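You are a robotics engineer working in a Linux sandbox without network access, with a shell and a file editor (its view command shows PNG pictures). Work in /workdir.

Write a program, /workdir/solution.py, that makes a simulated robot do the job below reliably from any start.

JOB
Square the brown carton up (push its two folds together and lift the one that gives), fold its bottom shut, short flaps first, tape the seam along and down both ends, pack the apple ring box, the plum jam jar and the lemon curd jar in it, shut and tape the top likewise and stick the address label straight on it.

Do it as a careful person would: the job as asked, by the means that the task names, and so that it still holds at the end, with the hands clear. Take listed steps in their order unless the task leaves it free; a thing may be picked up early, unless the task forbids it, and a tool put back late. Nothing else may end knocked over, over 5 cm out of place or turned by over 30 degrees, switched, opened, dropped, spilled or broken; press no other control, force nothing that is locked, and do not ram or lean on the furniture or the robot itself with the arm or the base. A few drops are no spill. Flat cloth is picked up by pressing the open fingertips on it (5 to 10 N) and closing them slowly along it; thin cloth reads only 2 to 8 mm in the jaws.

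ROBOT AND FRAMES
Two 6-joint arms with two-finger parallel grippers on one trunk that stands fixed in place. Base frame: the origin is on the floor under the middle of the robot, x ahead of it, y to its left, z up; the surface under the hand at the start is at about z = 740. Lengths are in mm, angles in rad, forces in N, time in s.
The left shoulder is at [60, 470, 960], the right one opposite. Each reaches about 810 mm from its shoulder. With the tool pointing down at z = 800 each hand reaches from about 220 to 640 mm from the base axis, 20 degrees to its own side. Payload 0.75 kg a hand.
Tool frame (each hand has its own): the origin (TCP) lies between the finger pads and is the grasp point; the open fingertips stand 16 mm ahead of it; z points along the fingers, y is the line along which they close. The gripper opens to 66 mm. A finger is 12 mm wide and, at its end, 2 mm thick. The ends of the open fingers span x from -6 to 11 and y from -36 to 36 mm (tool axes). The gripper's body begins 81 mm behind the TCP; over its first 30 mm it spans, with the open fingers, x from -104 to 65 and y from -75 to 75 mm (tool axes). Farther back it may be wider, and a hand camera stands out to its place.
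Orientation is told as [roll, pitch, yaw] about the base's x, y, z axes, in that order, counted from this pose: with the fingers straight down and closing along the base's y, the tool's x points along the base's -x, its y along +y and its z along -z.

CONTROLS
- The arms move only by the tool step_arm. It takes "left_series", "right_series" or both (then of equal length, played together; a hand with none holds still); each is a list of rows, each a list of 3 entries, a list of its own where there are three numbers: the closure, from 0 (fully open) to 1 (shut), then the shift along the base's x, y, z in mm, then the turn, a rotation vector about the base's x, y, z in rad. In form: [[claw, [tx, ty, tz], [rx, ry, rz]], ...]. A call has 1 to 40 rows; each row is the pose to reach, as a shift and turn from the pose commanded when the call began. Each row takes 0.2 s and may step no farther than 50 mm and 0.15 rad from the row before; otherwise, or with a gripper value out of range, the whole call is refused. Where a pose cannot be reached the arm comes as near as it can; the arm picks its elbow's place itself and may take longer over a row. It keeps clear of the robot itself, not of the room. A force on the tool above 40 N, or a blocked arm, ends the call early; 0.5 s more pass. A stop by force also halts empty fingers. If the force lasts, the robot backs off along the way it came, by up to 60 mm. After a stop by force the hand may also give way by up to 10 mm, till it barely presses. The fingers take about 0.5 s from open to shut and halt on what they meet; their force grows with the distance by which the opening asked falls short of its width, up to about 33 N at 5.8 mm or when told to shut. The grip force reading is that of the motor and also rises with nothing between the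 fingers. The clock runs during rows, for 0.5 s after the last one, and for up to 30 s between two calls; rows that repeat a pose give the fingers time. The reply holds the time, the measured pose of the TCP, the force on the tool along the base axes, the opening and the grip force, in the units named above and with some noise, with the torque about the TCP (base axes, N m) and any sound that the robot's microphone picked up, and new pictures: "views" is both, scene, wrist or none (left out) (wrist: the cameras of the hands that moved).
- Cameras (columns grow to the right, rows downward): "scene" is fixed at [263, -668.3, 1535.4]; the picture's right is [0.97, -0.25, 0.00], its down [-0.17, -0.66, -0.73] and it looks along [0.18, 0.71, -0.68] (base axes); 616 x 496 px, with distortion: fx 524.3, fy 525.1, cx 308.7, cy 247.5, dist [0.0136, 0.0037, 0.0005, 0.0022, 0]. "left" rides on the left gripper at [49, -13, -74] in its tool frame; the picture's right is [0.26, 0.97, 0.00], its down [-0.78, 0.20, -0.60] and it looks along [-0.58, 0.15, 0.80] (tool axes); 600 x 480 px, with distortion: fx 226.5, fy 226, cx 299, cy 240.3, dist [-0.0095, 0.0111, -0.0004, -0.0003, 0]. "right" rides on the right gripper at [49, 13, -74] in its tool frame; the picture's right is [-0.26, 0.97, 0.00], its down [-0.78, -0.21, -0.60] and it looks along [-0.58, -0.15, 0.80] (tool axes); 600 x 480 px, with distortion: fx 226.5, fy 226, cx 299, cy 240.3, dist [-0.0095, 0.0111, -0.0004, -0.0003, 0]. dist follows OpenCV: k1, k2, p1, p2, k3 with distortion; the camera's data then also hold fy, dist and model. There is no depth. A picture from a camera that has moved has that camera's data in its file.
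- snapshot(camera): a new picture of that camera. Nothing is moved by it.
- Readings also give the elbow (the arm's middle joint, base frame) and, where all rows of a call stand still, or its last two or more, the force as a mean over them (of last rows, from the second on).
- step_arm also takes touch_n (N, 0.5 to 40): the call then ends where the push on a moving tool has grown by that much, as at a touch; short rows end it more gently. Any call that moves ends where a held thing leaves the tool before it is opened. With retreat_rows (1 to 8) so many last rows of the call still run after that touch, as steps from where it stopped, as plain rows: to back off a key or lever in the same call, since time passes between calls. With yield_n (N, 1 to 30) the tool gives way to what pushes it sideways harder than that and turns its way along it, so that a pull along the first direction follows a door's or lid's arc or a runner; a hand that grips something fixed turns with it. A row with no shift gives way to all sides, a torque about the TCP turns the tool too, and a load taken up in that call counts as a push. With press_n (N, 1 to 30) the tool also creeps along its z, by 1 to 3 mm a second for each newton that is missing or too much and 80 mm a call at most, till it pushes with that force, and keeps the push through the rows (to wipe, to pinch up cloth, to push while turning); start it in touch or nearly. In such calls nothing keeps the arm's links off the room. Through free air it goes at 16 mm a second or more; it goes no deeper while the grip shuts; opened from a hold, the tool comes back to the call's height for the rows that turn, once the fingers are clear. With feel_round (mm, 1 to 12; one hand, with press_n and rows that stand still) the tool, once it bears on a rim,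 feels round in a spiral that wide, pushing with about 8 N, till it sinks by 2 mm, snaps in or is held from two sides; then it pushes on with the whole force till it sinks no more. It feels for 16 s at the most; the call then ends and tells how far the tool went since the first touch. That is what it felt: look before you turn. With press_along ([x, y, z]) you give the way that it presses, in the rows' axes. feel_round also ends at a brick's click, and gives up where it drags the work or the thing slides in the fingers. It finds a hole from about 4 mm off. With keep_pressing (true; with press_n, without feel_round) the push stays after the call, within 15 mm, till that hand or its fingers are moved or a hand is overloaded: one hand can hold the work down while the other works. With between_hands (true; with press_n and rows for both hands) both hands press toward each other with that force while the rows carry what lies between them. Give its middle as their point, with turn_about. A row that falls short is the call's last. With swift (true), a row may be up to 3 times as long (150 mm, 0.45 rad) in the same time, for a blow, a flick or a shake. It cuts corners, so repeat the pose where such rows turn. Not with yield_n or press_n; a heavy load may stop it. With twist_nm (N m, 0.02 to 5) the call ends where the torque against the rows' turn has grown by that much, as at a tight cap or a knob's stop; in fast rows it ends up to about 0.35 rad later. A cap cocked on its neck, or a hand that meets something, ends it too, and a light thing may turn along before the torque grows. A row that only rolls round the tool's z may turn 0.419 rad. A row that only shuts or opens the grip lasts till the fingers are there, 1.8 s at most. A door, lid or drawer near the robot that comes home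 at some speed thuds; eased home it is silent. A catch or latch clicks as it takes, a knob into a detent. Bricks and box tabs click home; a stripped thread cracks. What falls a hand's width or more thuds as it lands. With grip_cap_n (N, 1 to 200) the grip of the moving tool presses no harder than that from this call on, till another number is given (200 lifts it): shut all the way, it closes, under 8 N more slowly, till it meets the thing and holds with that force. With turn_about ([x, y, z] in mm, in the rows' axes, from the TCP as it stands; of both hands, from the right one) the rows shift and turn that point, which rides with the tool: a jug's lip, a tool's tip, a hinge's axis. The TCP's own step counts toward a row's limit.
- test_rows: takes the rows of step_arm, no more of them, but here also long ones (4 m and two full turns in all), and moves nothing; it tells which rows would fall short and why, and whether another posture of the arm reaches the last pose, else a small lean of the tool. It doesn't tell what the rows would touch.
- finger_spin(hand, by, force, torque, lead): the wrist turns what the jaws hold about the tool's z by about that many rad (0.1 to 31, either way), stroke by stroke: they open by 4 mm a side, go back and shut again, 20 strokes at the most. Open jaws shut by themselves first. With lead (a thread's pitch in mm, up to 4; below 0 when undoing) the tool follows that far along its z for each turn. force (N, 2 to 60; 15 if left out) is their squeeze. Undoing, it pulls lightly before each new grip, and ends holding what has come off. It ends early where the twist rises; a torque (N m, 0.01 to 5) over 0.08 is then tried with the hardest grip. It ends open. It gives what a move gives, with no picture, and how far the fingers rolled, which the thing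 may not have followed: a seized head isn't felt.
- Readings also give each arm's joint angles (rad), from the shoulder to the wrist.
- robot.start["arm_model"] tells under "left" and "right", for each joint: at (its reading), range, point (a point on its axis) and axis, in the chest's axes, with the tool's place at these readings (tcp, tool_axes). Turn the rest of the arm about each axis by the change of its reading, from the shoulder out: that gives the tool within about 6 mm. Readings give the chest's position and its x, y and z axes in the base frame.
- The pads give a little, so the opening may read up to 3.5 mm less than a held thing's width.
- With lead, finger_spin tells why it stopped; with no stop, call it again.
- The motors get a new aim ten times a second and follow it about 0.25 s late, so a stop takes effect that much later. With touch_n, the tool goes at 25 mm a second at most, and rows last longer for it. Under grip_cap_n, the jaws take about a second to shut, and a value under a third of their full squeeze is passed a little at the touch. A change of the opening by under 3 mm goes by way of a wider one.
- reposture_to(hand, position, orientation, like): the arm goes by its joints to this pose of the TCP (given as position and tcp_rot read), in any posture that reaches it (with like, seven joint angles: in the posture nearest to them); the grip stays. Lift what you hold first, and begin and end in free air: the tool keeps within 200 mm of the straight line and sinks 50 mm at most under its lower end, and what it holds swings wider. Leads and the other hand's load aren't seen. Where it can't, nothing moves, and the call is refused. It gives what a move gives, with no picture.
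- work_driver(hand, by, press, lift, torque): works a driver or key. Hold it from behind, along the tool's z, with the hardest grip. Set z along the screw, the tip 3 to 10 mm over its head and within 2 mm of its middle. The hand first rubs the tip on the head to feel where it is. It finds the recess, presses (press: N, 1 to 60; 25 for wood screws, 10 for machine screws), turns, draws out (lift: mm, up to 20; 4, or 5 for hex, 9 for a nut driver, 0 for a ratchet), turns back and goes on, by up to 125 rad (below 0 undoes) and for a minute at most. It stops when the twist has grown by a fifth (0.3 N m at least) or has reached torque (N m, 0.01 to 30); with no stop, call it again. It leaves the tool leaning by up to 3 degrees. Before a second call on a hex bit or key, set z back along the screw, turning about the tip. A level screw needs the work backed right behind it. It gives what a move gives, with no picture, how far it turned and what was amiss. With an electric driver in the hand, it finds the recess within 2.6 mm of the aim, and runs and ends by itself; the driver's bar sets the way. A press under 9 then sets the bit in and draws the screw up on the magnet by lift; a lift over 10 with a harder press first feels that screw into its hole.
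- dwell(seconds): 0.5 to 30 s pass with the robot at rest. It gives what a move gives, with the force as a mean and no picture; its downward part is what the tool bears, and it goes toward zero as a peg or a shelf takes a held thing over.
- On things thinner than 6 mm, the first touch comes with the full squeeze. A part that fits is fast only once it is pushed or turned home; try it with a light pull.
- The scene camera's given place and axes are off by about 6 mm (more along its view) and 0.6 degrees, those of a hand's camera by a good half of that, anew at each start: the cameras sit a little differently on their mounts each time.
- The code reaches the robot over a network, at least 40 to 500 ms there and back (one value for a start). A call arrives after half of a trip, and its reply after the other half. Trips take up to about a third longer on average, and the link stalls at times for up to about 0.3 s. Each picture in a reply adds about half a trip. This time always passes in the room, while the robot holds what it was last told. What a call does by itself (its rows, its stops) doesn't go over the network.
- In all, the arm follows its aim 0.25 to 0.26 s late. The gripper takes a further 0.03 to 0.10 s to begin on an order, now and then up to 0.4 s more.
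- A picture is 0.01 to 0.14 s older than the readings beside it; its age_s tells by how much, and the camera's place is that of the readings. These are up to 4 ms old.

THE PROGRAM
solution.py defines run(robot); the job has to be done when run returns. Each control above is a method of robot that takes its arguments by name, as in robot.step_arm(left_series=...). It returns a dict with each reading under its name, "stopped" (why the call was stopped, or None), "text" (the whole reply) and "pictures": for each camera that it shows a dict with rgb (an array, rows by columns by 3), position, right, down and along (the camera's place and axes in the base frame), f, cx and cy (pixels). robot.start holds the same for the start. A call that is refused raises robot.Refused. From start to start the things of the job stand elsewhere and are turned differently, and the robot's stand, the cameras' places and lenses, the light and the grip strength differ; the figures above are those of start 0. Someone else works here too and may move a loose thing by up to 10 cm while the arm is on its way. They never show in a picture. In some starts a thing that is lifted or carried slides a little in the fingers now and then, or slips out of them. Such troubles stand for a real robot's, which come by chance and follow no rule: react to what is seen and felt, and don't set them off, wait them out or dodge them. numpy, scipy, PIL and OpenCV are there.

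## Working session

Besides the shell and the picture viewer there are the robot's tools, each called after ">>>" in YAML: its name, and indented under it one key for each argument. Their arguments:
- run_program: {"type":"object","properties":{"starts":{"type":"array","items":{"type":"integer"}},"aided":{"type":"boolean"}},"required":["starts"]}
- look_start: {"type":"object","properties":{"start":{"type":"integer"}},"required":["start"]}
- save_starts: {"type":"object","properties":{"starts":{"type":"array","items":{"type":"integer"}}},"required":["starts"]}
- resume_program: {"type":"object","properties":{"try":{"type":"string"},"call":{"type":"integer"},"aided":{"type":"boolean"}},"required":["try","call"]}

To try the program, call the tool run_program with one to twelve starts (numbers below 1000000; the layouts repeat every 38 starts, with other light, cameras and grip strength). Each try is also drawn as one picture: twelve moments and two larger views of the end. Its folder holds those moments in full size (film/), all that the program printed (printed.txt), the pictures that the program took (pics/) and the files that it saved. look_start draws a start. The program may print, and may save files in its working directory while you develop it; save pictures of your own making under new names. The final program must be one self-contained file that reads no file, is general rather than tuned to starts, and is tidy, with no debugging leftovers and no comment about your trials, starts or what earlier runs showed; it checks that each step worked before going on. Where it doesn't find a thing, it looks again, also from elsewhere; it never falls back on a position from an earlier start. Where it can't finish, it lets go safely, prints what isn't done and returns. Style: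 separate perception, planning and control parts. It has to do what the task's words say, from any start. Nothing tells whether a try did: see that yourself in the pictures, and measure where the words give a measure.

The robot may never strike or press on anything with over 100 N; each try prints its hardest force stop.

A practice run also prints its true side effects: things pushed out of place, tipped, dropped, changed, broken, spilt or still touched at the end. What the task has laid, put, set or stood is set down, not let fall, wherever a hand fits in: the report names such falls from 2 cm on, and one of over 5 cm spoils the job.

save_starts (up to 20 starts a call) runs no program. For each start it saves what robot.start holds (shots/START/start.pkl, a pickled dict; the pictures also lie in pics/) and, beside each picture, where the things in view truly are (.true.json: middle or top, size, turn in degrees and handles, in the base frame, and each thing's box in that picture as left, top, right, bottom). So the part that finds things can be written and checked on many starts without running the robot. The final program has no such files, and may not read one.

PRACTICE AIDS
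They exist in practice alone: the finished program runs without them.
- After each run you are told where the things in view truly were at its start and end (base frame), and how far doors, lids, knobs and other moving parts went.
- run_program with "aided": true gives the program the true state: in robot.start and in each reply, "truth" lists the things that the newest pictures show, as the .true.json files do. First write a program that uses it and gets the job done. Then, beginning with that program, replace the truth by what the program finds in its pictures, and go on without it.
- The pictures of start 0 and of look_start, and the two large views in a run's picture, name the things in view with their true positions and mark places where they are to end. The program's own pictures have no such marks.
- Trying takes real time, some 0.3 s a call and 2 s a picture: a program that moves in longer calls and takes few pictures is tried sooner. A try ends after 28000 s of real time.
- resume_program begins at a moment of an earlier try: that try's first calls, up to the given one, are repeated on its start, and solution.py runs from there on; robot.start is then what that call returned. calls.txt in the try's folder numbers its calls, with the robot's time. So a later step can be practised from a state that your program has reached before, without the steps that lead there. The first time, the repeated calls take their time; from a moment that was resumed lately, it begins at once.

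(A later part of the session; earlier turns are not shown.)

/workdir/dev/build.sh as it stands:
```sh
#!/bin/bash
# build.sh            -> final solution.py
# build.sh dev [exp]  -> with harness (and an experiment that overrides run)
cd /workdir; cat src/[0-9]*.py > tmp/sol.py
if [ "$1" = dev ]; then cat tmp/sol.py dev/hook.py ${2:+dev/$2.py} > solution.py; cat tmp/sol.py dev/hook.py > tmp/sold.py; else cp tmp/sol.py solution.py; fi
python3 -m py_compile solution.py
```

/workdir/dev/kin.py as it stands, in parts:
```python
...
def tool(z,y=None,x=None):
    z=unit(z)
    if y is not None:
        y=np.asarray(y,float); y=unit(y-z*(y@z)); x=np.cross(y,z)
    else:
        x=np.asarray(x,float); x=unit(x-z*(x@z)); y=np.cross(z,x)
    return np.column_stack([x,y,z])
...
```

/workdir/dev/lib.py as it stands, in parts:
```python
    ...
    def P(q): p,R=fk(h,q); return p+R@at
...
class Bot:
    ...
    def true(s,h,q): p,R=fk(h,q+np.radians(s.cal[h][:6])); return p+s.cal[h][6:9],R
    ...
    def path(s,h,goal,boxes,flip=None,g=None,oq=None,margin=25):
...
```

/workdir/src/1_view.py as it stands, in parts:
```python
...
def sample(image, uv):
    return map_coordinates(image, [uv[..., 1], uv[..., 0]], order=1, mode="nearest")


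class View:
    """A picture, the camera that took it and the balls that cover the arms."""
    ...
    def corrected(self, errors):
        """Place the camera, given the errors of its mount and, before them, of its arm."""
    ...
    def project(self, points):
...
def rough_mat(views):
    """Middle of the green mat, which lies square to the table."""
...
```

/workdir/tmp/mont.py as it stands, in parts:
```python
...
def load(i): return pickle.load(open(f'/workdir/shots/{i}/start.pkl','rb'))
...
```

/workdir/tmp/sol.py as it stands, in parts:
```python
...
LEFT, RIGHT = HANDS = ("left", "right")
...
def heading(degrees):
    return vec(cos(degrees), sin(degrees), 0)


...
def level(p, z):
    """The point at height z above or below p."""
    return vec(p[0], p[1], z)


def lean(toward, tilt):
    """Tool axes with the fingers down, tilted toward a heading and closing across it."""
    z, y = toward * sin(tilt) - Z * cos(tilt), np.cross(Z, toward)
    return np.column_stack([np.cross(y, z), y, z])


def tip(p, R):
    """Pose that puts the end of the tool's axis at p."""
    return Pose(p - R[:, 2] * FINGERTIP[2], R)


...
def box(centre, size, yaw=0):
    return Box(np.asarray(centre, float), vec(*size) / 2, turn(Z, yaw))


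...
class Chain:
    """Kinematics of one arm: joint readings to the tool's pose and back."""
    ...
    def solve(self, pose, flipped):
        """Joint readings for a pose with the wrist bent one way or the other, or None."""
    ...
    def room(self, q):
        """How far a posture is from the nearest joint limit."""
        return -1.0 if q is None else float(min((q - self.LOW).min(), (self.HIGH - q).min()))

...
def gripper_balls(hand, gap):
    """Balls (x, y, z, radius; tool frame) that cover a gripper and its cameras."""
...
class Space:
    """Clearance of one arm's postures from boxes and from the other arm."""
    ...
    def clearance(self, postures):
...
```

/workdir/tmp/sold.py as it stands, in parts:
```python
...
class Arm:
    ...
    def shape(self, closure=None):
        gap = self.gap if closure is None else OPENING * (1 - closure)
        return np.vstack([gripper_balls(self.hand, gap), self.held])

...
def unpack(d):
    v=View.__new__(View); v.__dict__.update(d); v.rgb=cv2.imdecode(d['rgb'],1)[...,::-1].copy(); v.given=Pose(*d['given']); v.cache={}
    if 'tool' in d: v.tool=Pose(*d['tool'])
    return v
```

View /workdir/start0/pics/000_scene.png

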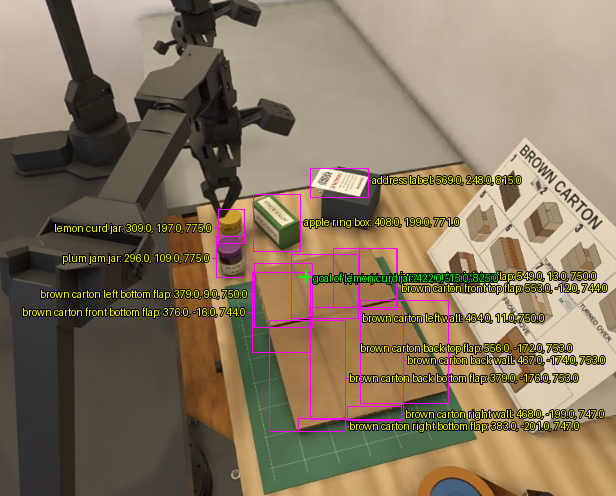

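```bash
cd /workdir; cat tmp/tc.py; cat tmp/crop.py tmp/grid.py; ls data data/c; cat > tmp/show.py <<'E'
import sys; sys.path.insert(0,'/workdir/tmp')
from sold import *
def grid(ims,cols,f='/workdir/tmp/a.png',scale=1):
    h=max(i.shape[0] for i in ims); w=max(i.shape[1] for i in ims); ims=[np.pad(i,((0,h-i.shape[0]),(0,w-i.shape[1]),(0,0))) for i in ims]
    ims+=[ims[0]*0]*(-len(ims)%cols); im=np.vstack([np.hstack(ims[k:k+cols]) for k in range(0,len(ims),cols)])
    cv2.imwrite(f,cv2.resize(im[...,::-1],None,fx=scale,fy=scale,interpolation=cv2.INTER_AREA))
E
dev/build.sh dev; python3 - <<'E'
import sys; sys.path.insert(0,'tmp')
from show import *
ims=[]
for s in (0,7,21,23,34):
    o,T,m=pickle.load(open(f'data/c/{s}.pkl','rb'))
    r=[unpack(d) for t,d in o if t=='rest']; ims+=[v.rgb for v in r[:2]]+[unpack(o[-1][1]).rgb]
    print(s,[(k,T[k]['centre'],T[k]['yaw']) for k in ('brown carton','blue tape gun') if k in T])
grid(ims,3,scale=.8)
E
```

```text
import sys; sys.path[:0]=['/workdir/tmp']
from sold import *
for s in (0,1,6,7,20,21,23,34):
    out,T,mat=pickle.load(open(f'data/c/{s}.pkl','rb')); V=[(t,unpack(d)) for t,d in out]; t0=time.time()
    use=[v for t,v in V if t in('cal','scene','rest')]; E,c,n=calibrate(use,mat); t1=time.time()-t0
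    print(s,'%.1fs'%t1,c[:2],n)
    E2,c2,n2=calibrate([v for t,v in V if t!='start'],mat)
    for h in HANDS:
        e=E[h]; r=[]
        for t,v in V:
            if t=='test' and v.name==h: v.corrected(e); P,uv,a=mat_marks(v,c,3); m=((v.project(P+c)-uv)*a).sum(1); r.append('%d:%.2f'%(len(m),np.median(abs(m)) if len(m) else 9))
        P=Pose(vec(400,-60 if h==LEFT else -160,850),lean(Y*Chain(h).sign,35)); q=Chain(h).solve(P,False)
        d=(Chain(h,e[:6],e[6:9]).pose(q).p-c)-(Chain(h,E2[h][:6],E2[h][6:9]).pose(q).p-c2)
        print('   ',h[0],np.degrees(e[:6]),e[6:12],np.degrees(e[12:]),*r,'d',d)
    pickle.dump((E2,c2),open(f'data/c/{s}_cal.pkl','wb'))
#!/usr/bin/env python3
# crop.py out cols scale x0 y0 x1 y1 files
import sys,cv2,numpy as np,os
out,cols,sc=sys.argv[1],int(sys.argv[2]),float(sys.argv[3]); x0,y0,x1,y1=map(int,sys.argv[4:8]); I=[]
for f in sys.argv[8:]:
    im=cv2.resize(cv2.imread(f)[y0:y1,x0:x1],None,fx=sc,fy=sc,interpolation=cv2.INTER_CUBIC); cv2.putText(im,os.path.basename(f)[:-4],(4,16),0,.55,(0,255,255),1,cv2.LINE_AA); I.append(im)
while len(I)%cols: I.append(I[0]*0)
cv2.imwrite(out,np.vstack([np.hstack(I[k:k+cols]) for k in range(0,len(I),cols)]))
#!/usr/bin/env python3
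# usage: grid.py out cols scale files...   (wrist pictures are turned upright)
import sys,cv2,numpy as np,os
out,cols,sc=sys.argv[1],int(sys.argv[2]),float(sys.argv[3])
ims=[]
for f in sys.argv[4:]:
    im=cv2.imread(f)
    if im is None: print('missing',f); continue
    b=os.path.basename(f)
    if ('_left' in b or '_right' in b): im=im[::-1,::-1].copy()
    im=cv2.resize(im,None,fx=sc,fy=sc,interpolation=cv2.INTER_CUBIC if sc>1 else cv2.INTER_AREA)
    cv2.putText(im,b[:-4],(4,16),0,0.55,(0,255,255),1,cv2.LINE_AA)
    ims.append(im)
H=max(i.shape[0] for i in ims);W=max(i.shape[1] for i in ims)
ims=[cv2.copyMakeBorder(i,0,H-i.shape[0],0,W-i.shape[1],0) for i in ims]
while len(ims)%cols: ims.append(np.zeros_like(ims[0]))
cv2.imwrite(out,np.vstack([np.hstack(ims[k:k+cols]) for k in range(0,len(ims),cols)]))
data:
c
cal0
cal1
gun
lab

data/c:
0.pkl
0_cal.pkl
1.pkl
1_cal.pkl
20.pkl
20_cal.pkl
21.pkl
21_cal.pkl
23.pkl
23_cal.pkl
34.pkl
34_cal.pkl
6.pkl
6_cal.pkl
7.pkl
7_cal.pkl
0 [('brown carton', [465.0, -14.0, 744.0], -89.0), ('blue tape gun', [487.0, -477.0, 769.0], 19.0)]
7 [('brown carton', [403.0, -236.0, 744.0], -76.0), ('blue tape gun', [539.0, -616.0, 769.0], 5.0)]
21 [('brown carton', [417.0, -70.0, 744.0], -91.0), ('blue tape gun', [454.0, -507.0, 769.0], -1.0)]
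23 [('brown carton', [522.0, -217.0, 744.0], -90.0), ('blue tape gun', [551.0, -608.0, 769.0], 10.0)]
34 [('brown carton', [427.0, -73.0, 744.0], -76.0), ('blue tape gun', [496.0, -482.0, 769.0], 15.0)]
```

View /workdir/tmp/a.png

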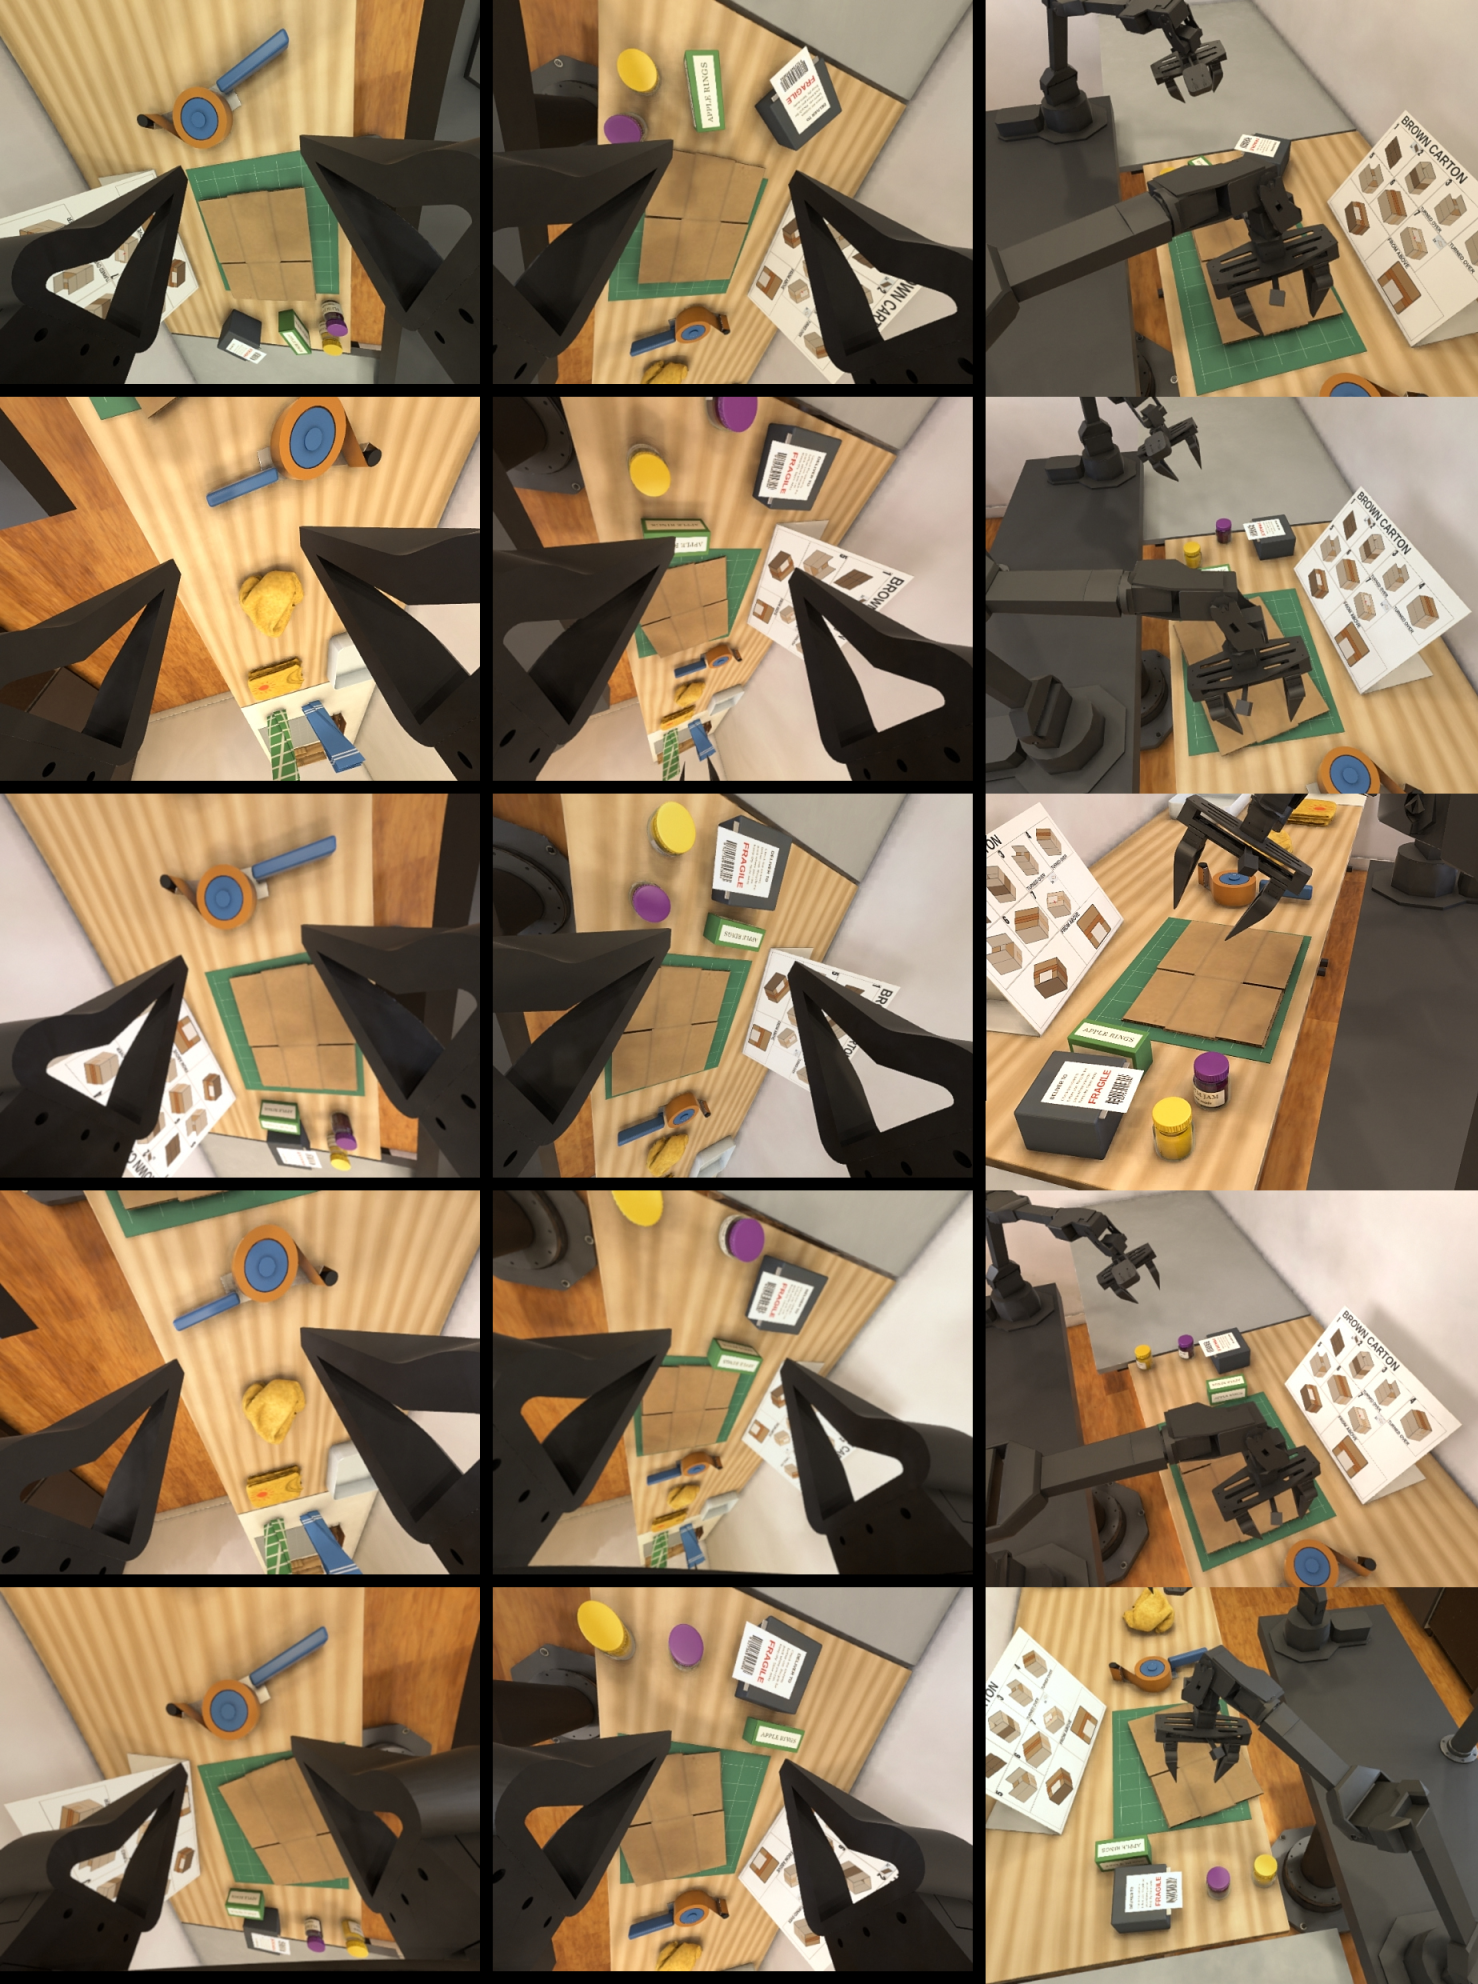

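```bash
cd /workdir; ls runs | tail -20; ls runs/050* runs/050*/* | head -30; python3 - <<'E'
import sys; sys.path.insert(0,'tmp')
from show import *
o,T,m=pickle.load(open(f'data/c/21.pkl','rb'))
for k,t in T.items(): print(k,{a:b for a,b in t.items() if a not in('name','box')})
def ortho(v,z,x0,x1,y0,y1,k):
    g=np.stack(np.meshgrid(np.arange(x0,x1,k),np.arange(y0,y1,k),[z],indexing='ij'),-1)[::-1,::-1,0]
    return cv2.remap(v.rgb,np.float32(v.project(g)),None,cv2.INTER_CUBIC)
E,c=pickle.load(open('data/c/21_cal.pkl','rb')); V=[unpack(d) for t,d in o if t in('cal','rest')]
for v in V: v.corrected(E[v.name])
a=np.median([ortho(v,755,230,640,-390,90,.6) for v in V],0).astype(np.uint8)
b=ortho(V[0],798,270,640,-620,-400,.5)
l=[v for v in V if v.name==LEFT][-1]
d=ortho(l,812,280,600,80,340,.5)
grid([a,b,d],3,scale=.8)
E
```

```text
047_start0
048_start0
049_start0
050_start0
051_start0
052_start0
053_start0
054_start0
055_start0
055_start1
055_start2
055_start3
056_start0
056_start1
056_start20
056_start21
056_start23
056_start34
056_start6
056_start7
runs/050_start0/calls.txt
runs/050_start0/film.png
runs/050_start0/hist.pkl
runs/050_start0/log.txt
runs/050_start0/printed.txt
runs/050_start0/solution.py
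runs/050_start0/state.pkl

runs/050_start0:
calls.txt
film
film.png
hist.pkl
log.txt
pics
printed.txt
solution.py
state.pkl

runs/050_start0/film:
00_287s.png
01_344s.png
02_384s.png
03_438s.png
04_451s.png
05_506s.png
06_518s.png
07_569s.png
08_645s.png
09_671s.png
brown carton {'centre': [417.0, -70.0, 744.0], 'size': [210.0, 96.0, 4.0], 'yaw': -91.0, 'tilt': 0, 'foot_top_z': [742.0, 745.0]}
apple ring box {'centre': [512.0, 133.0, 771.0], 'size': [115.0, 50.0, 62.0], 'yaw': 178.0, 'tilt': 0, 'foot_top_z': [740.0, 802.0]}
inside {'top': [375.0, -69.0, 825.0], 'size': [198.0, 148.0], 'yaw': -91.0}
plum jam jar {'centre': [339.0, 157.0, 775.0], 'size': [54.0, 54.0, 70.0], 'yaw': 158.0, 'tilt': 0, 'foot_top_z': [740.0, 810.0]}
lemon curd jar {'centre': [360.0, 254.0, 775.0], 'size': [54.0, 54.0, 70.0], 'yaw': 26.0, 'tilt': 0, 'foot_top_z': [740.0, 810.0]}
address label {'centre': [473.0, 246.0, 815.0], 'size': [76.0, 114.0, 0.0], 'yaw': -83.0, 'tilt': 0, 'foot_top_z': [814.0, 816.0]}
left bottom flap {'centre': [333.0, -44.0, 750.0], 'handles': [[300.0, -69.0, 751.0]], 'moves': 'turns', 'axis': [-0.01, -1.0, 0.03], 'pivot': [373.0, -44.0, 750.0], 'now': 0.0, 'shut_open': [90.0, 0.0]}
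front bottom flap {'centre': [328.0, -69.0, 744.0], 'handles': [[297.0, -35.0, 744.0]], 'moves': 'turns', 'axis': [0.01, 1.0, 0.0], 'pivot': [369.0, -69.0, 744.0], 'now': 0.0, 'shut_open': [90.0, 0.0]}
left wall {'centre': [418.0, -45.0, 750.0], 'moves': 'turns', 'axis': [-1.0, 0.01, 0.0], 'pivot': [417.0, -125.0, 751.0], 'now': 2.0, 'shut_open': [90.0, 0.0]}
back bottom flap {'centre': [327.0, -229.0, 753.0], 'handles': [[295.0, -262.0, 753.0]], 'moves': 'turns', 'axis': [-0.01, -1.0, 0.0], 'pivot': [368.0, -229.0, 753.0], 'now': 0.0, 'shut_open': [90.0, 0.0]}
label feeder {'centre': [499.0, 249.0, 777.0], 'size': [120.0, 118.0, 75.0], 'yaw': -83.0, 'tilt': 0, 'foot_top_z': [740.0, 815.0]}
left top flap {'centre': [502.0, -45.0, 750.0], 'handles': [[535.0, -46.0, 750.0]], 'moves': 'turns', 'axis': [0.01, 1.0, -0.03], 'pivot': [462.0, -45.0, 750.0], 'now': 0.0, 'shut_open': [90.0, 0.0]}
back wall {'centre': [416.0, -230.0, 753.0], 'moves': 'turns', 'axis': [-1.0, 0.01, 0.0], 'pivot': [415.0, -335.0, 751.0], 'now': 178.0, 'shut_open': [90.0, 0.0]}
front top flap {'centre': [506.0, -70.0, 744.0], 'handles': [[538.0, -71.0, 744.0]], 'moves': 'turns', 'axis': [-0.01, -1.0, 0.0], 'pivot': [465.0, -70.0, 744.0], 'now': 0.0, 'shut_open': [90.0, 0.0]}
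back top flap {'centre': [505.0, -230.0, 753.0], 'handles': [[537.0, -231.0, 753.0]], 'moves': 'turns', 'axis': [0.01, 1.0, 0.0], 'pivot': [464.0, -230.0, 753.0], 'now': 0.0, 'shut_open': [90.0, 0.0]}
blue tape gun {'centre': [454.0, -507.0, 769.0], 'size': [307.0, 125.0, 58.0], 'yaw': -1.0, 'tilt': 0, 'foot_top_z': [740.0, 798.0], 'handles': [[360.0, -522.0, 769.0]]}
right wall {'centre': [416.0, -255.0, 747.0], 'moves': 'turns', 'axis': [-1.0, 0.01, 0.0], 'pivot': [416.0, -175.0, 745.0], 'now': 2.0, 'shut_open': [90.0, 0.0]}
right top flap {'centre': [501.0, -255.0, 747.0], 'handles': [[533.0, -256.0, 747.0]], 'moves': 'turns', 'axis': [-0.01, -1.0, 0.03], 'pivot': [460.0, -255.0, 747.0], 'now': -0.0, 'shut_open': [90.0, 0.0]}
leaflet {'centre': [778.0, -92.0, 873.0], 'size': [420.0, 193.0, 265.0], 'yaw': -84.0, 'tilt': 0, 'foot_top_z': [740.0, 1005.0]}
right bottom flap {'centre': [331.0, -254.0, 747.0], 'handles': [[299.0, -228.0, 746.0]], 'moves': 'turns', 'axis': [0.01, 1.0, -0.03], 'pivot': [371.0, -254.0, 747.0], 'now': -0.0, 'shut_open': [90.0, 0.0]}
```

View /workdir/tmp/a.png

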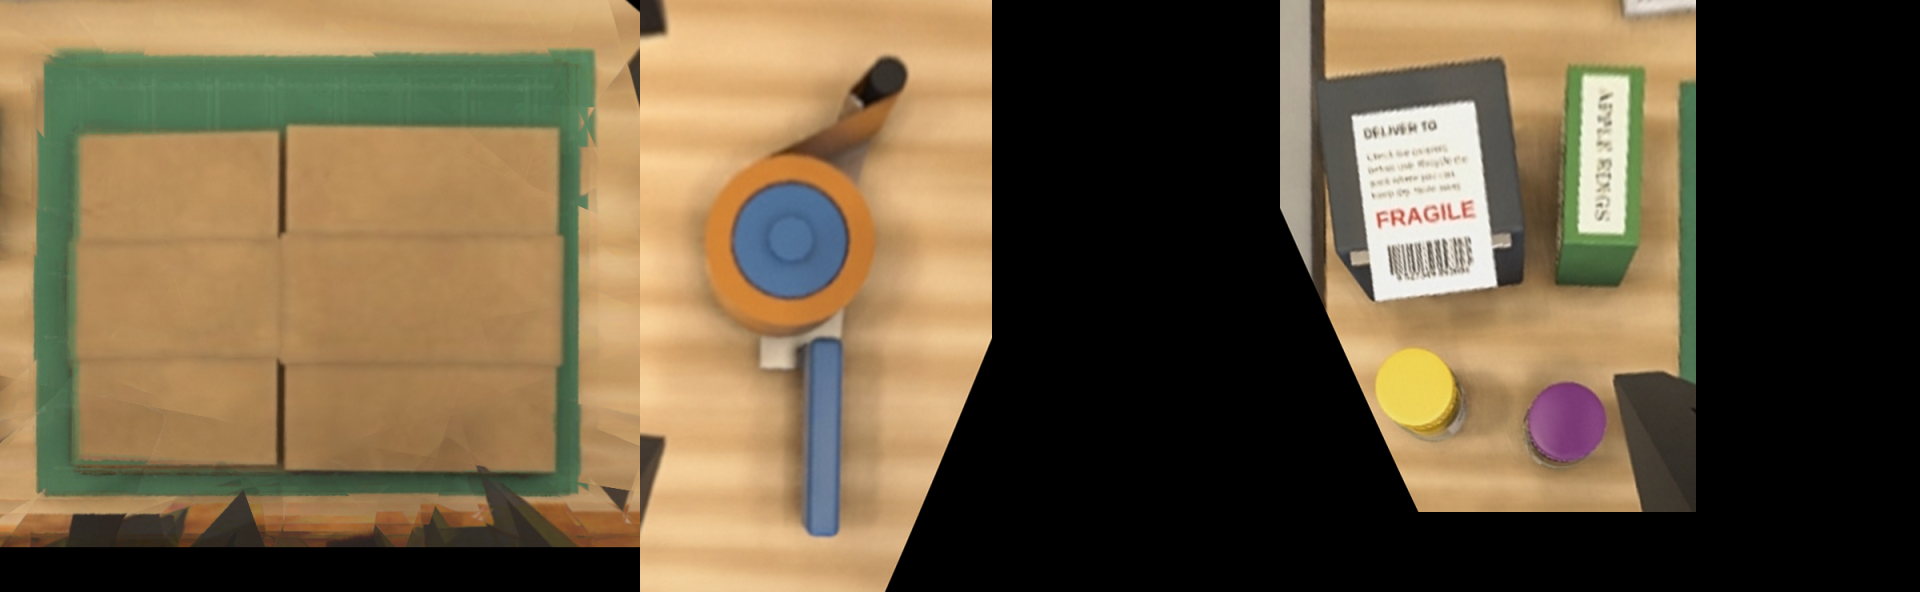

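```bash
cd /workdir; python3 - <<'E'
import sys; sys.path.insert(0,'tmp')
from show import *
ims=[]
for s in (0,7,21,23,34,20):
  o,T,m=pickle.load(open(f'data/c/{s}.pkl','rb')); E,c=pickle.load(open(f'data/c/{s}_cal.pkl','rb'))
  for h in HANDS:
    V=[unpack(d) for t,d in o if t in('cal','rest') and d['name']==h]; v=V[0].corrected(E[h]); im=np.max([w.rgb for w in V],0)
    for sg in (1,-1):
        g=np.stack(np.meshgrid(np.arange(-14,18,.2),np.arange(24,46,.2)*sg,[16],indexing='ij'),-1)[:,:,0]
        a=cv2.remap(im,np.float32(v.project(v.tool.p+g@v.tool.R.T)),None,cv2.INTER_CUBIC)
        for x in(-3.3,8.8):
            for y in (33,35): cv2.circle(a,(int((y-24)*5),int((x+14)*5)),1,(255,0,0),-1)
        ims.append(a)
    print(s,h,E[h][9:12])
grid(ims,12,scale=1.2)
E
```

```text
0 left [-2.1 -1.   2.8]
0 right [-2.1 -1.5 -1.6]
7 left [-0.1 -0.8  0.7]
7 right [-5.   0.7  3.9]
21 left [-2.3 -0.8  2.8]
21 right [-5.7 -2.5 -4.2]
23 left [ 1.4  1.9 -2.9]
23 right [-1.4  0.9  2.3]
34 left [ 4.4  1.8 -4.1]
34 right [ 6.2  3.8 -5.5]
20 left [-6.   2.5  8.8]
20 right [ 2.5  1.2 -6.8]
```

View /workdir/tmp/a.png

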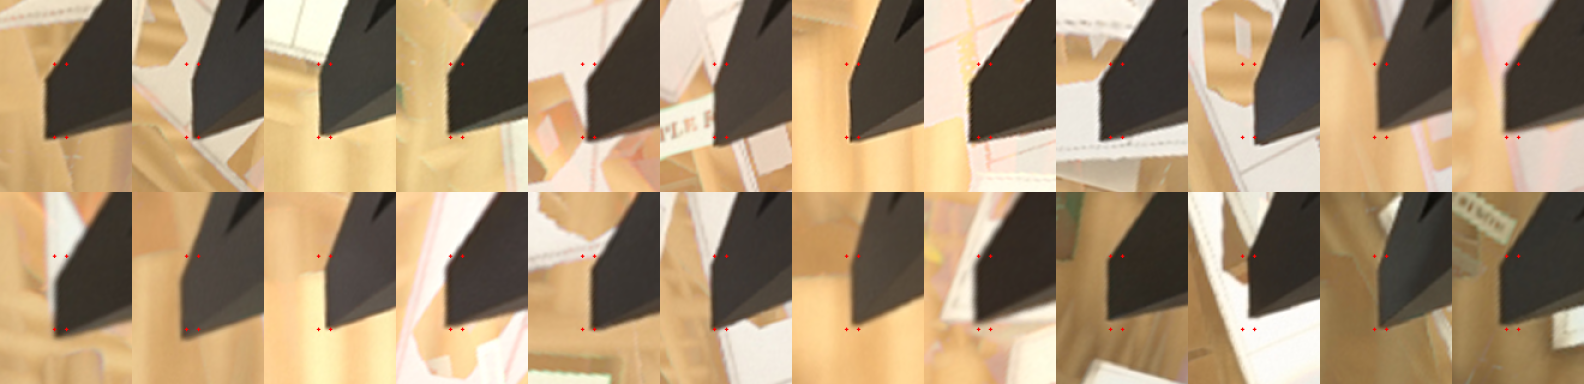

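```bash
cd /workdir; for s in 1 6 20; do echo == $s; tail -n 7 runs/056_start$s/log.txt | cut -c1-260; tail -n 4 runs/056_start$s/printed.txt | cut -c1-200; tail -n 3 runs/056_start$s/calls.txt | cut -c1-200; done; grep -h "txt" runs/056_start*/log.txt | cut -c1-220 | head -20; cat dev/fake.py; python3 - <<'E'
import sys; sys.path.insert(0,'tmp')
from show import *
R={}
for s in (0,7,21,23,34,20,1,6):
  o,T,m=pickle.load(open(f'data/c/{s}.pkl','rb')); E,c=pickle.load(open(f'data/c/{s}_cal.pkl','rb'))
  for h in HANDS:
    V=[unpack(d) for t,d in o if t in('cal','rest') and d['name']==h]
    if len(V)<6: continue
    v=V[0].corrected(E[h]); im=np.median([w.rgb for w in V],0).astype(np.float32).mean(2)
    for sg in (1,-1):
        def cross(P):
            a=sample(im,v.project(v.tool.p+P@v.tool.R.T)); return np.argmax(np.abs(np.gradient(a)))
        t=np.arange(-5,5,.1); 
        y=np.mean([33+t[cross(np.c_[t*0+x,(33+t)*sg,t*0+16])] for x in(2,4,6)])
        xs=[8+t[cross(np.c_[8+t,t*0+yy*sg,t*0+16])] for yy in (37,43)]
        R.setdefault((h==LEFT)==(sg==1),[]).append([y,*xs])
for k,a in R.items(): print(k,np.median(a,0).round(2),np.std(a,0),len(a))
E
```

```text
== 1
[69. 44. 30. -6. 85. 99.] [1.2 2.2 0.8] 59.4
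rest [ 60.  26.  55. -17. 107. -32.]
right 434
[  24.   -9.  105.   13.   73. -100.] [-2.5 -0.1  1.3] 66.8
[-14. -47. 161.  57.  57. 118.] [-0.3  1.   0.3] 81.1
   txt #29 right hand out of reach, approached as far as the arm can: row 4 (row 4: the arm would meet the robot's body; short by 11.0 mm and 0.14 rad)
   REFUSED step_arm row 1 steps farther than a row can; nothing moved
           ~~~~~~~~~~~~^^
Refused: row 1 steps farther than a row can; nothing moved
27 81.1 s step_arm
28 81.2 s snapshot
29 82.6 s step_arm
== 6
right 559
[-11.  -1. 107.  35.  83.  72.] [-1.   0.8  3.4] 70.1
   txt #27 right hand out of reach, approached as far as the arm can: row 11 (row 11: the arm would meet the robot's body; short by 9.0 mm and 0.017 rad)
   txt #28 right hand out of reach, approached as far as the arm can: row 1 (row 1: the arm would meet the robot's body; short by 10.0 mm and 0.017 rad)
[-28. -75. 166.  48.  71.  72.] [-2.   2.  -7.2] 75.0
[ 41. -50. 145.  -7.  53.  14.] [-0.8 -0.6  0.8] 82.4
   txt #33 right hand out of reach, approached as far as the arm can: row 22 (row 22: the arm would meet the robot's body; short by 2.0 mm and 0.105 rad)
    ~~~~~~~~^^^^^^^^^^^^^^^^^^
  File "solution.py", line 750, in travel
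    raise Stopped(f"the {arm.hand} arm did not follow its route")
<run_path>.Stopped: the right arm did not follow its route
31 82.4 s step_arm
32 82.9 s snapshot
33 88.4 s step_arm
== 20
[ 40.  47.  33.  -0. 117. 129.] [ 3.3  1.  -1.1] 88.2
[ 84.   6. 101. -34.  83. 157.] [2.3 0.7 2.8] 93.9
   txt #34 right hand out of reach, approached as far as the arm can: row 35 (row 35: the arm would meet the robot's body; short by 5.0 mm and 0.105 rad)
   txt #35 right hand out of reach, approached as far as the arm can: row 1 (row 1: the arm would meet the robot's body; short by 6.0 mm and 0.105 rad)
[107. -57. 165. -56.  69. -82.] [ 1.2 -1.6 -2.9] 102.8
   txt #37 right hand out of reach, approached as far as the arm can: row 5 (row 5: the arm would meet the robot's body; short by 6.0 mm and 0.105 rad)
   REFUSED step_arm row 1 steps farther than a row can; nothing moved
           ~~~~~~~~~~~~^^
Refused: row 1 steps farther than a row can; nothing moved
35 102.8 s step_arm
36 102.9 s snapshot
37 104.8 s step_arm
   txt #29 right hand out of reach, approached as far as the arm can: row 4 (row 4: the arm would meet the robot's body; short by 11.0 mm and 0.14 rad)
   txt #34 right hand out of reach, approached as far as the arm can: row 35 (row 35: the arm would meet the robot's body; short by 5.0 mm and 0.105 rad)
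   txt #35 right hand out of reach, approached as far as the arm can: row 1 (row 1: the arm would meet the robot's body; short by 6.0 mm and 0.105 rad)
   txt #37 right hand out of reach, approached as far as the arm can: row 5 (row 5: the arm would meet the robot's body; short by 6.0 mm and 0.105 rad)
   txt #27 right hand out of reach, approached as far as the arm can: row 11 (row 11: the arm would meet the robot's body; short by 9.0 mm and 0.017 rad)
   txt #28 right hand out of reach, approached as far as the arm can: row 1 (row 1: the arm would meet the robot's body; short by 10.0 mm and 0.017 rad)
   txt #33 right hand out of reach, approached as far as the arm can: row 22 (row 22: the arm would meet the robot's body; short by 2.0 mm and 0.105 rad)
   txt #25 right hand out of reach, approached as far as the arm can: row 11 (row 11: the arm would meet the robot's body; short by 12.0 mm and 0.052 rad)
   txt #26 right hand out of reach, approached as far as the arm can: row 1 (row 1: the arm would meet the robot's body; short by 14.0 mm and 0.052 rad)
import sys,pickle,os,importlib
sys.path.insert(0,'/workdir/dev')
from lib import *
class Fake:
    "perfect-tracking stand-in: checks rows and IK offline"
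    class Refused(Exception): pass
    def __init__(s,start):
        s.start=start; s.o=dict(start); s.q={h:np.delete(start[h+'_joint angles'],2) for h in H}; s.p={h:(np.array(start[h+'_position'],float),rpy(start[h+'_tcp_rot'])) for h in H}; s.t=0
    def rep(s):
        o=dict(s.o); o.update(time=s.t,stopped=None,text='',pictures={})
        for h in H: o[h+'_position']=list(s.p[h][0]); o[h+'_tcp_rot']=list(Rot.from_matrix(s.p[h][1]@R0).as_euler('xyz')); o[h+'_joint angles']=list(np.insert(s.q[h],2,0))
        return o
    def step_arm(s,**k):
        for h in H:
            if h+'_series' not in k: continue
            p0,R0_=s.p[h]
            for g,d,r in k[h+'_series']:
                p,R=p0+d,ex(r)@R0_; q=iknear(h,p,R,s.q[h])
                if np.linalg.norm(p-s.p[h][0])>50 or np.linalg.norm(rv(R@s.p[h][1].T))>.15: print('!! row too long',h,p)
                if not ok(q): print('!! unreachable',h,p,q); continue
                if np.abs(q-s.q[h]).max()>.3: print('!! joint jump',h,p.round(),np.degrees(q-s.q[h]).round())
                s.q[h]=q; s.p[h]=(p,R)
        s.t+=.2*len(k.get('left_series') or k['right_series'])+.7
        return s.rep()
    def dwell(s,seconds): s.t+=seconds; return s.rep()
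    def snapshot(s,camera): return s.rep()
True [32.3  8.   6.8] [0.8 1.  1.5] 14
False [33.6  8.2  6.2] [0.7 1.  1. ] 14
```

```bash
cd /workdir; python3 - <<'E'
import sys,json; sys.path.insert(0,'tmp')
from show import *
ch=Chain(LEFT); W={}
for s in range(38):
    T={t['name']:t for f in glob.glob(f'shots/{s}/pics/*.true.json') for t in json.load(open(f))['things']}
    if os.path.exists(f'data/c/{s}.pkl'): T.update(pickle.load(open(f'data/c/{s}.pkl','rb'))[1])
    st=pickle.load(open(f'shots/{s}/start.pkl','rb')); v=View('scene',st['pictures']['scene'],None); m=rough_mat([v]); W[s]=(T,m)
    lf=T.get('leaflet'); out='%2d mat %4d %4d leaf %s'%(s,*m[:2],(np.array(lf['centre'])-m)[:2].astype(int).tolist()+[lf['yaw']] if lf else None)
    if 'brown carton' in T:
        c=T['brown carton']; u=heading(c['yaw']); L=level(c['centre'],742)-u*111; r=[]
        G=[box(T[k]['centre'],T[k]['size'],T[k]['yaw']) for k in('apple ring box','plum jam jar','lemon curd jar','label feeder') if k in T]
        for t in (0,8,15,25,35,45):
            q=ch.solve(tip(L,lean(u,t)),False)
            if ch.room(q)>.04: r.append('%d:%d'%(t,Space(ch,gripper_balls(LEFT,40),G).clearance(q)[0]))
        out+=' cart-mat %s fold %s %s'%((L+u*191-m)[:2].round(),L[:2].round(),' '.join(r))
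    print(out)
pickle.dump(W,open('data/layouts.pkl','wb'))
E
```

```text
 0 mat  448 -136 leaf [349, -27, -91.0] cart-mat [18. 42.] fold [463.  97.] 0:16 8:7 15:0 25:-10 35:-17 45:-25
 1 mat  384 -180 leaf None cart-mat [-4.  1.] fold [394.  12.] 0:52 8:39 15:30 25:20 35:13 45:7
 2 mat  432 -200 leaf None cart-mat [ 13. -30.] fold [498. -46.] 
 3 mat  440 -224 leaf None cart-mat [-12.   1.] fold [385. -37.] 8:26 15:17 25:5 35:-5 45:-14
 4 mat  432 -200 leaf None cart-mat [-63. -38.] fold [376. -47.] 8:20 15:15 25:9 35:-2 45:-15
 5 mat  432 -100 leaf None
 6 mat  396 -252 leaf None cart-mat [-29.  -3.] fold [312. -72.] 8:32 15:24 25:10 35:-3 45:-15
 7 mat  452 -296 leaf [294, 85, -83.0] cart-mat [-30. -18.] fold [ 376. -128.] 25:-14 35:-31 45:-27
 8 mat  440 -200 leaf None cart-mat [44. -3.] fold [539. -20.] 
 9 mat  428 -152 leaf None cart-mat [-25. -11.] fold [439.  25.] 0:53 8:45 15:37 25:25 35:12 45:-2
10 mat  440  -92 leaf None cart-mat [-75. -22.] fold [398.  74.] 0:70 8:58 15:49 25:40 35:30 45:18
11 mat  432 -200 leaf [360, -5, -92.0] cart-mat [-11. -10.] fold [381. -23.] 0:36 8:22 15:11 25:0 35:1 45:-7
12 mat  484 -256 leaf None cart-mat [-80.  12.] fold [404. -53.] 15:-8 25:-22 35:-39 45:-37
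13 mat  436 -192 leaf None cart-mat [-12. -20.] fold [517. -45.] 
14 mat  380 -144 leaf [321, -17, -95.0] cart-mat [-64. -35.] fold [302.  12.] 0:47 8:36 15:27 25:15 35:1 45:-13
15 mat  476 -248 leaf None
16 mat  488 -248 leaf None cart-mat [-14.  -4.] fold [457. -61.] 25:-19 35:-18 45:-18
17 mat  452 -200 leaf None cart-mat [ 46. -48.] fold [462. -60.] 25:-13 35:-25 45:-32
18 mat  500 -188 leaf None cart-mat [-43. -35.] fold [437. -33.] 15:-8 25:-22 35:-23 45:-24
19 mat  440 -204 leaf None cart-mat [-19. -35.] fold [438. -48.] 25:1 35:2 45:-7
20 mat  384 -208 leaf None cart-mat [46.  6.] fold [485. -19.] 
21 mat  452 -156 leaf [326, 64, -84.0] cart-mat [-36.   6.] fold [419.  41.] 0:41 8:34 15:26 25:14 35:3 45:-12
22 mat  476 -148 leaf None cart-mat [-7. 20.] fold [436.  60.] 0:14 8:9 15:5 25:-1 35:-11 45:-20
23 mat  544 -284 leaf None cart-mat [-22. -13.] fold [ 522. -106.] 
24 mat  380  -80 leaf None cart-mat [-15. -50.] fold [362.  61.] 0:75 8:61 15:50 25:36 35:28 45:23
25 mat  500 -152 leaf None cart-mat [-18. -31.] fold [436.   3.] 8:28 15:17 25:6 35:2 45:-11
26 mat  400 -192 leaf None cart-mat [-63. -42.] fold [377. -47.] 8:21 15:7 25:-10 35:-21 45:-23
27 mat  444  -84 leaf None cart-mat [-68. -28.] fold [383.  79.] 0:35 8:22 15:10 25:-5 35:-14 45:-20
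28 mat  428 -192 leaf None cart-mat [ 58. -67.] fold [408. -85.] 25:-9 35:-11 45:-12
29 mat  428 -208 leaf None cart-mat [-6. 11.] fold [422.  -6.] 8:10 15:2 25:-7 35:-17 45:-22
30 mat  440 -248 leaf None
31 mat  492 -200 leaf None cart-mat [-27. -28.] fold [441. -39.] 15:69 25:55 35:40 45:26
32 mat  464 -224 leaf None
33 mat  444 -232 leaf None cart-mat [-3.  4.] fold [395. -42.] 8:3 15:-4 25:-11 35:-21 45:-30
34 mat  504 -152 leaf [319, -44, -105.0] cart-mat [-58.   1.] fold [400.  35.] 0:96 8:82 15:71 25:58 35:49 45:38
35 mat  484 -152 leaf None cart-mat [ -2. -25.] fold [458.  12.] 8:1 15:-8 25:-22 35:-26 45:-26
36 mat  492 -148 leaf None cart-mat [-77. -17.] fold [389.  24.] 0:94 8:81 15:70 25:54 35:40 45:28
37 mat  444 -212 leaf None cart-mat [-38. -17.] fold [386. -39.] 8:80 15:70 25:59 35:51 45:36
```

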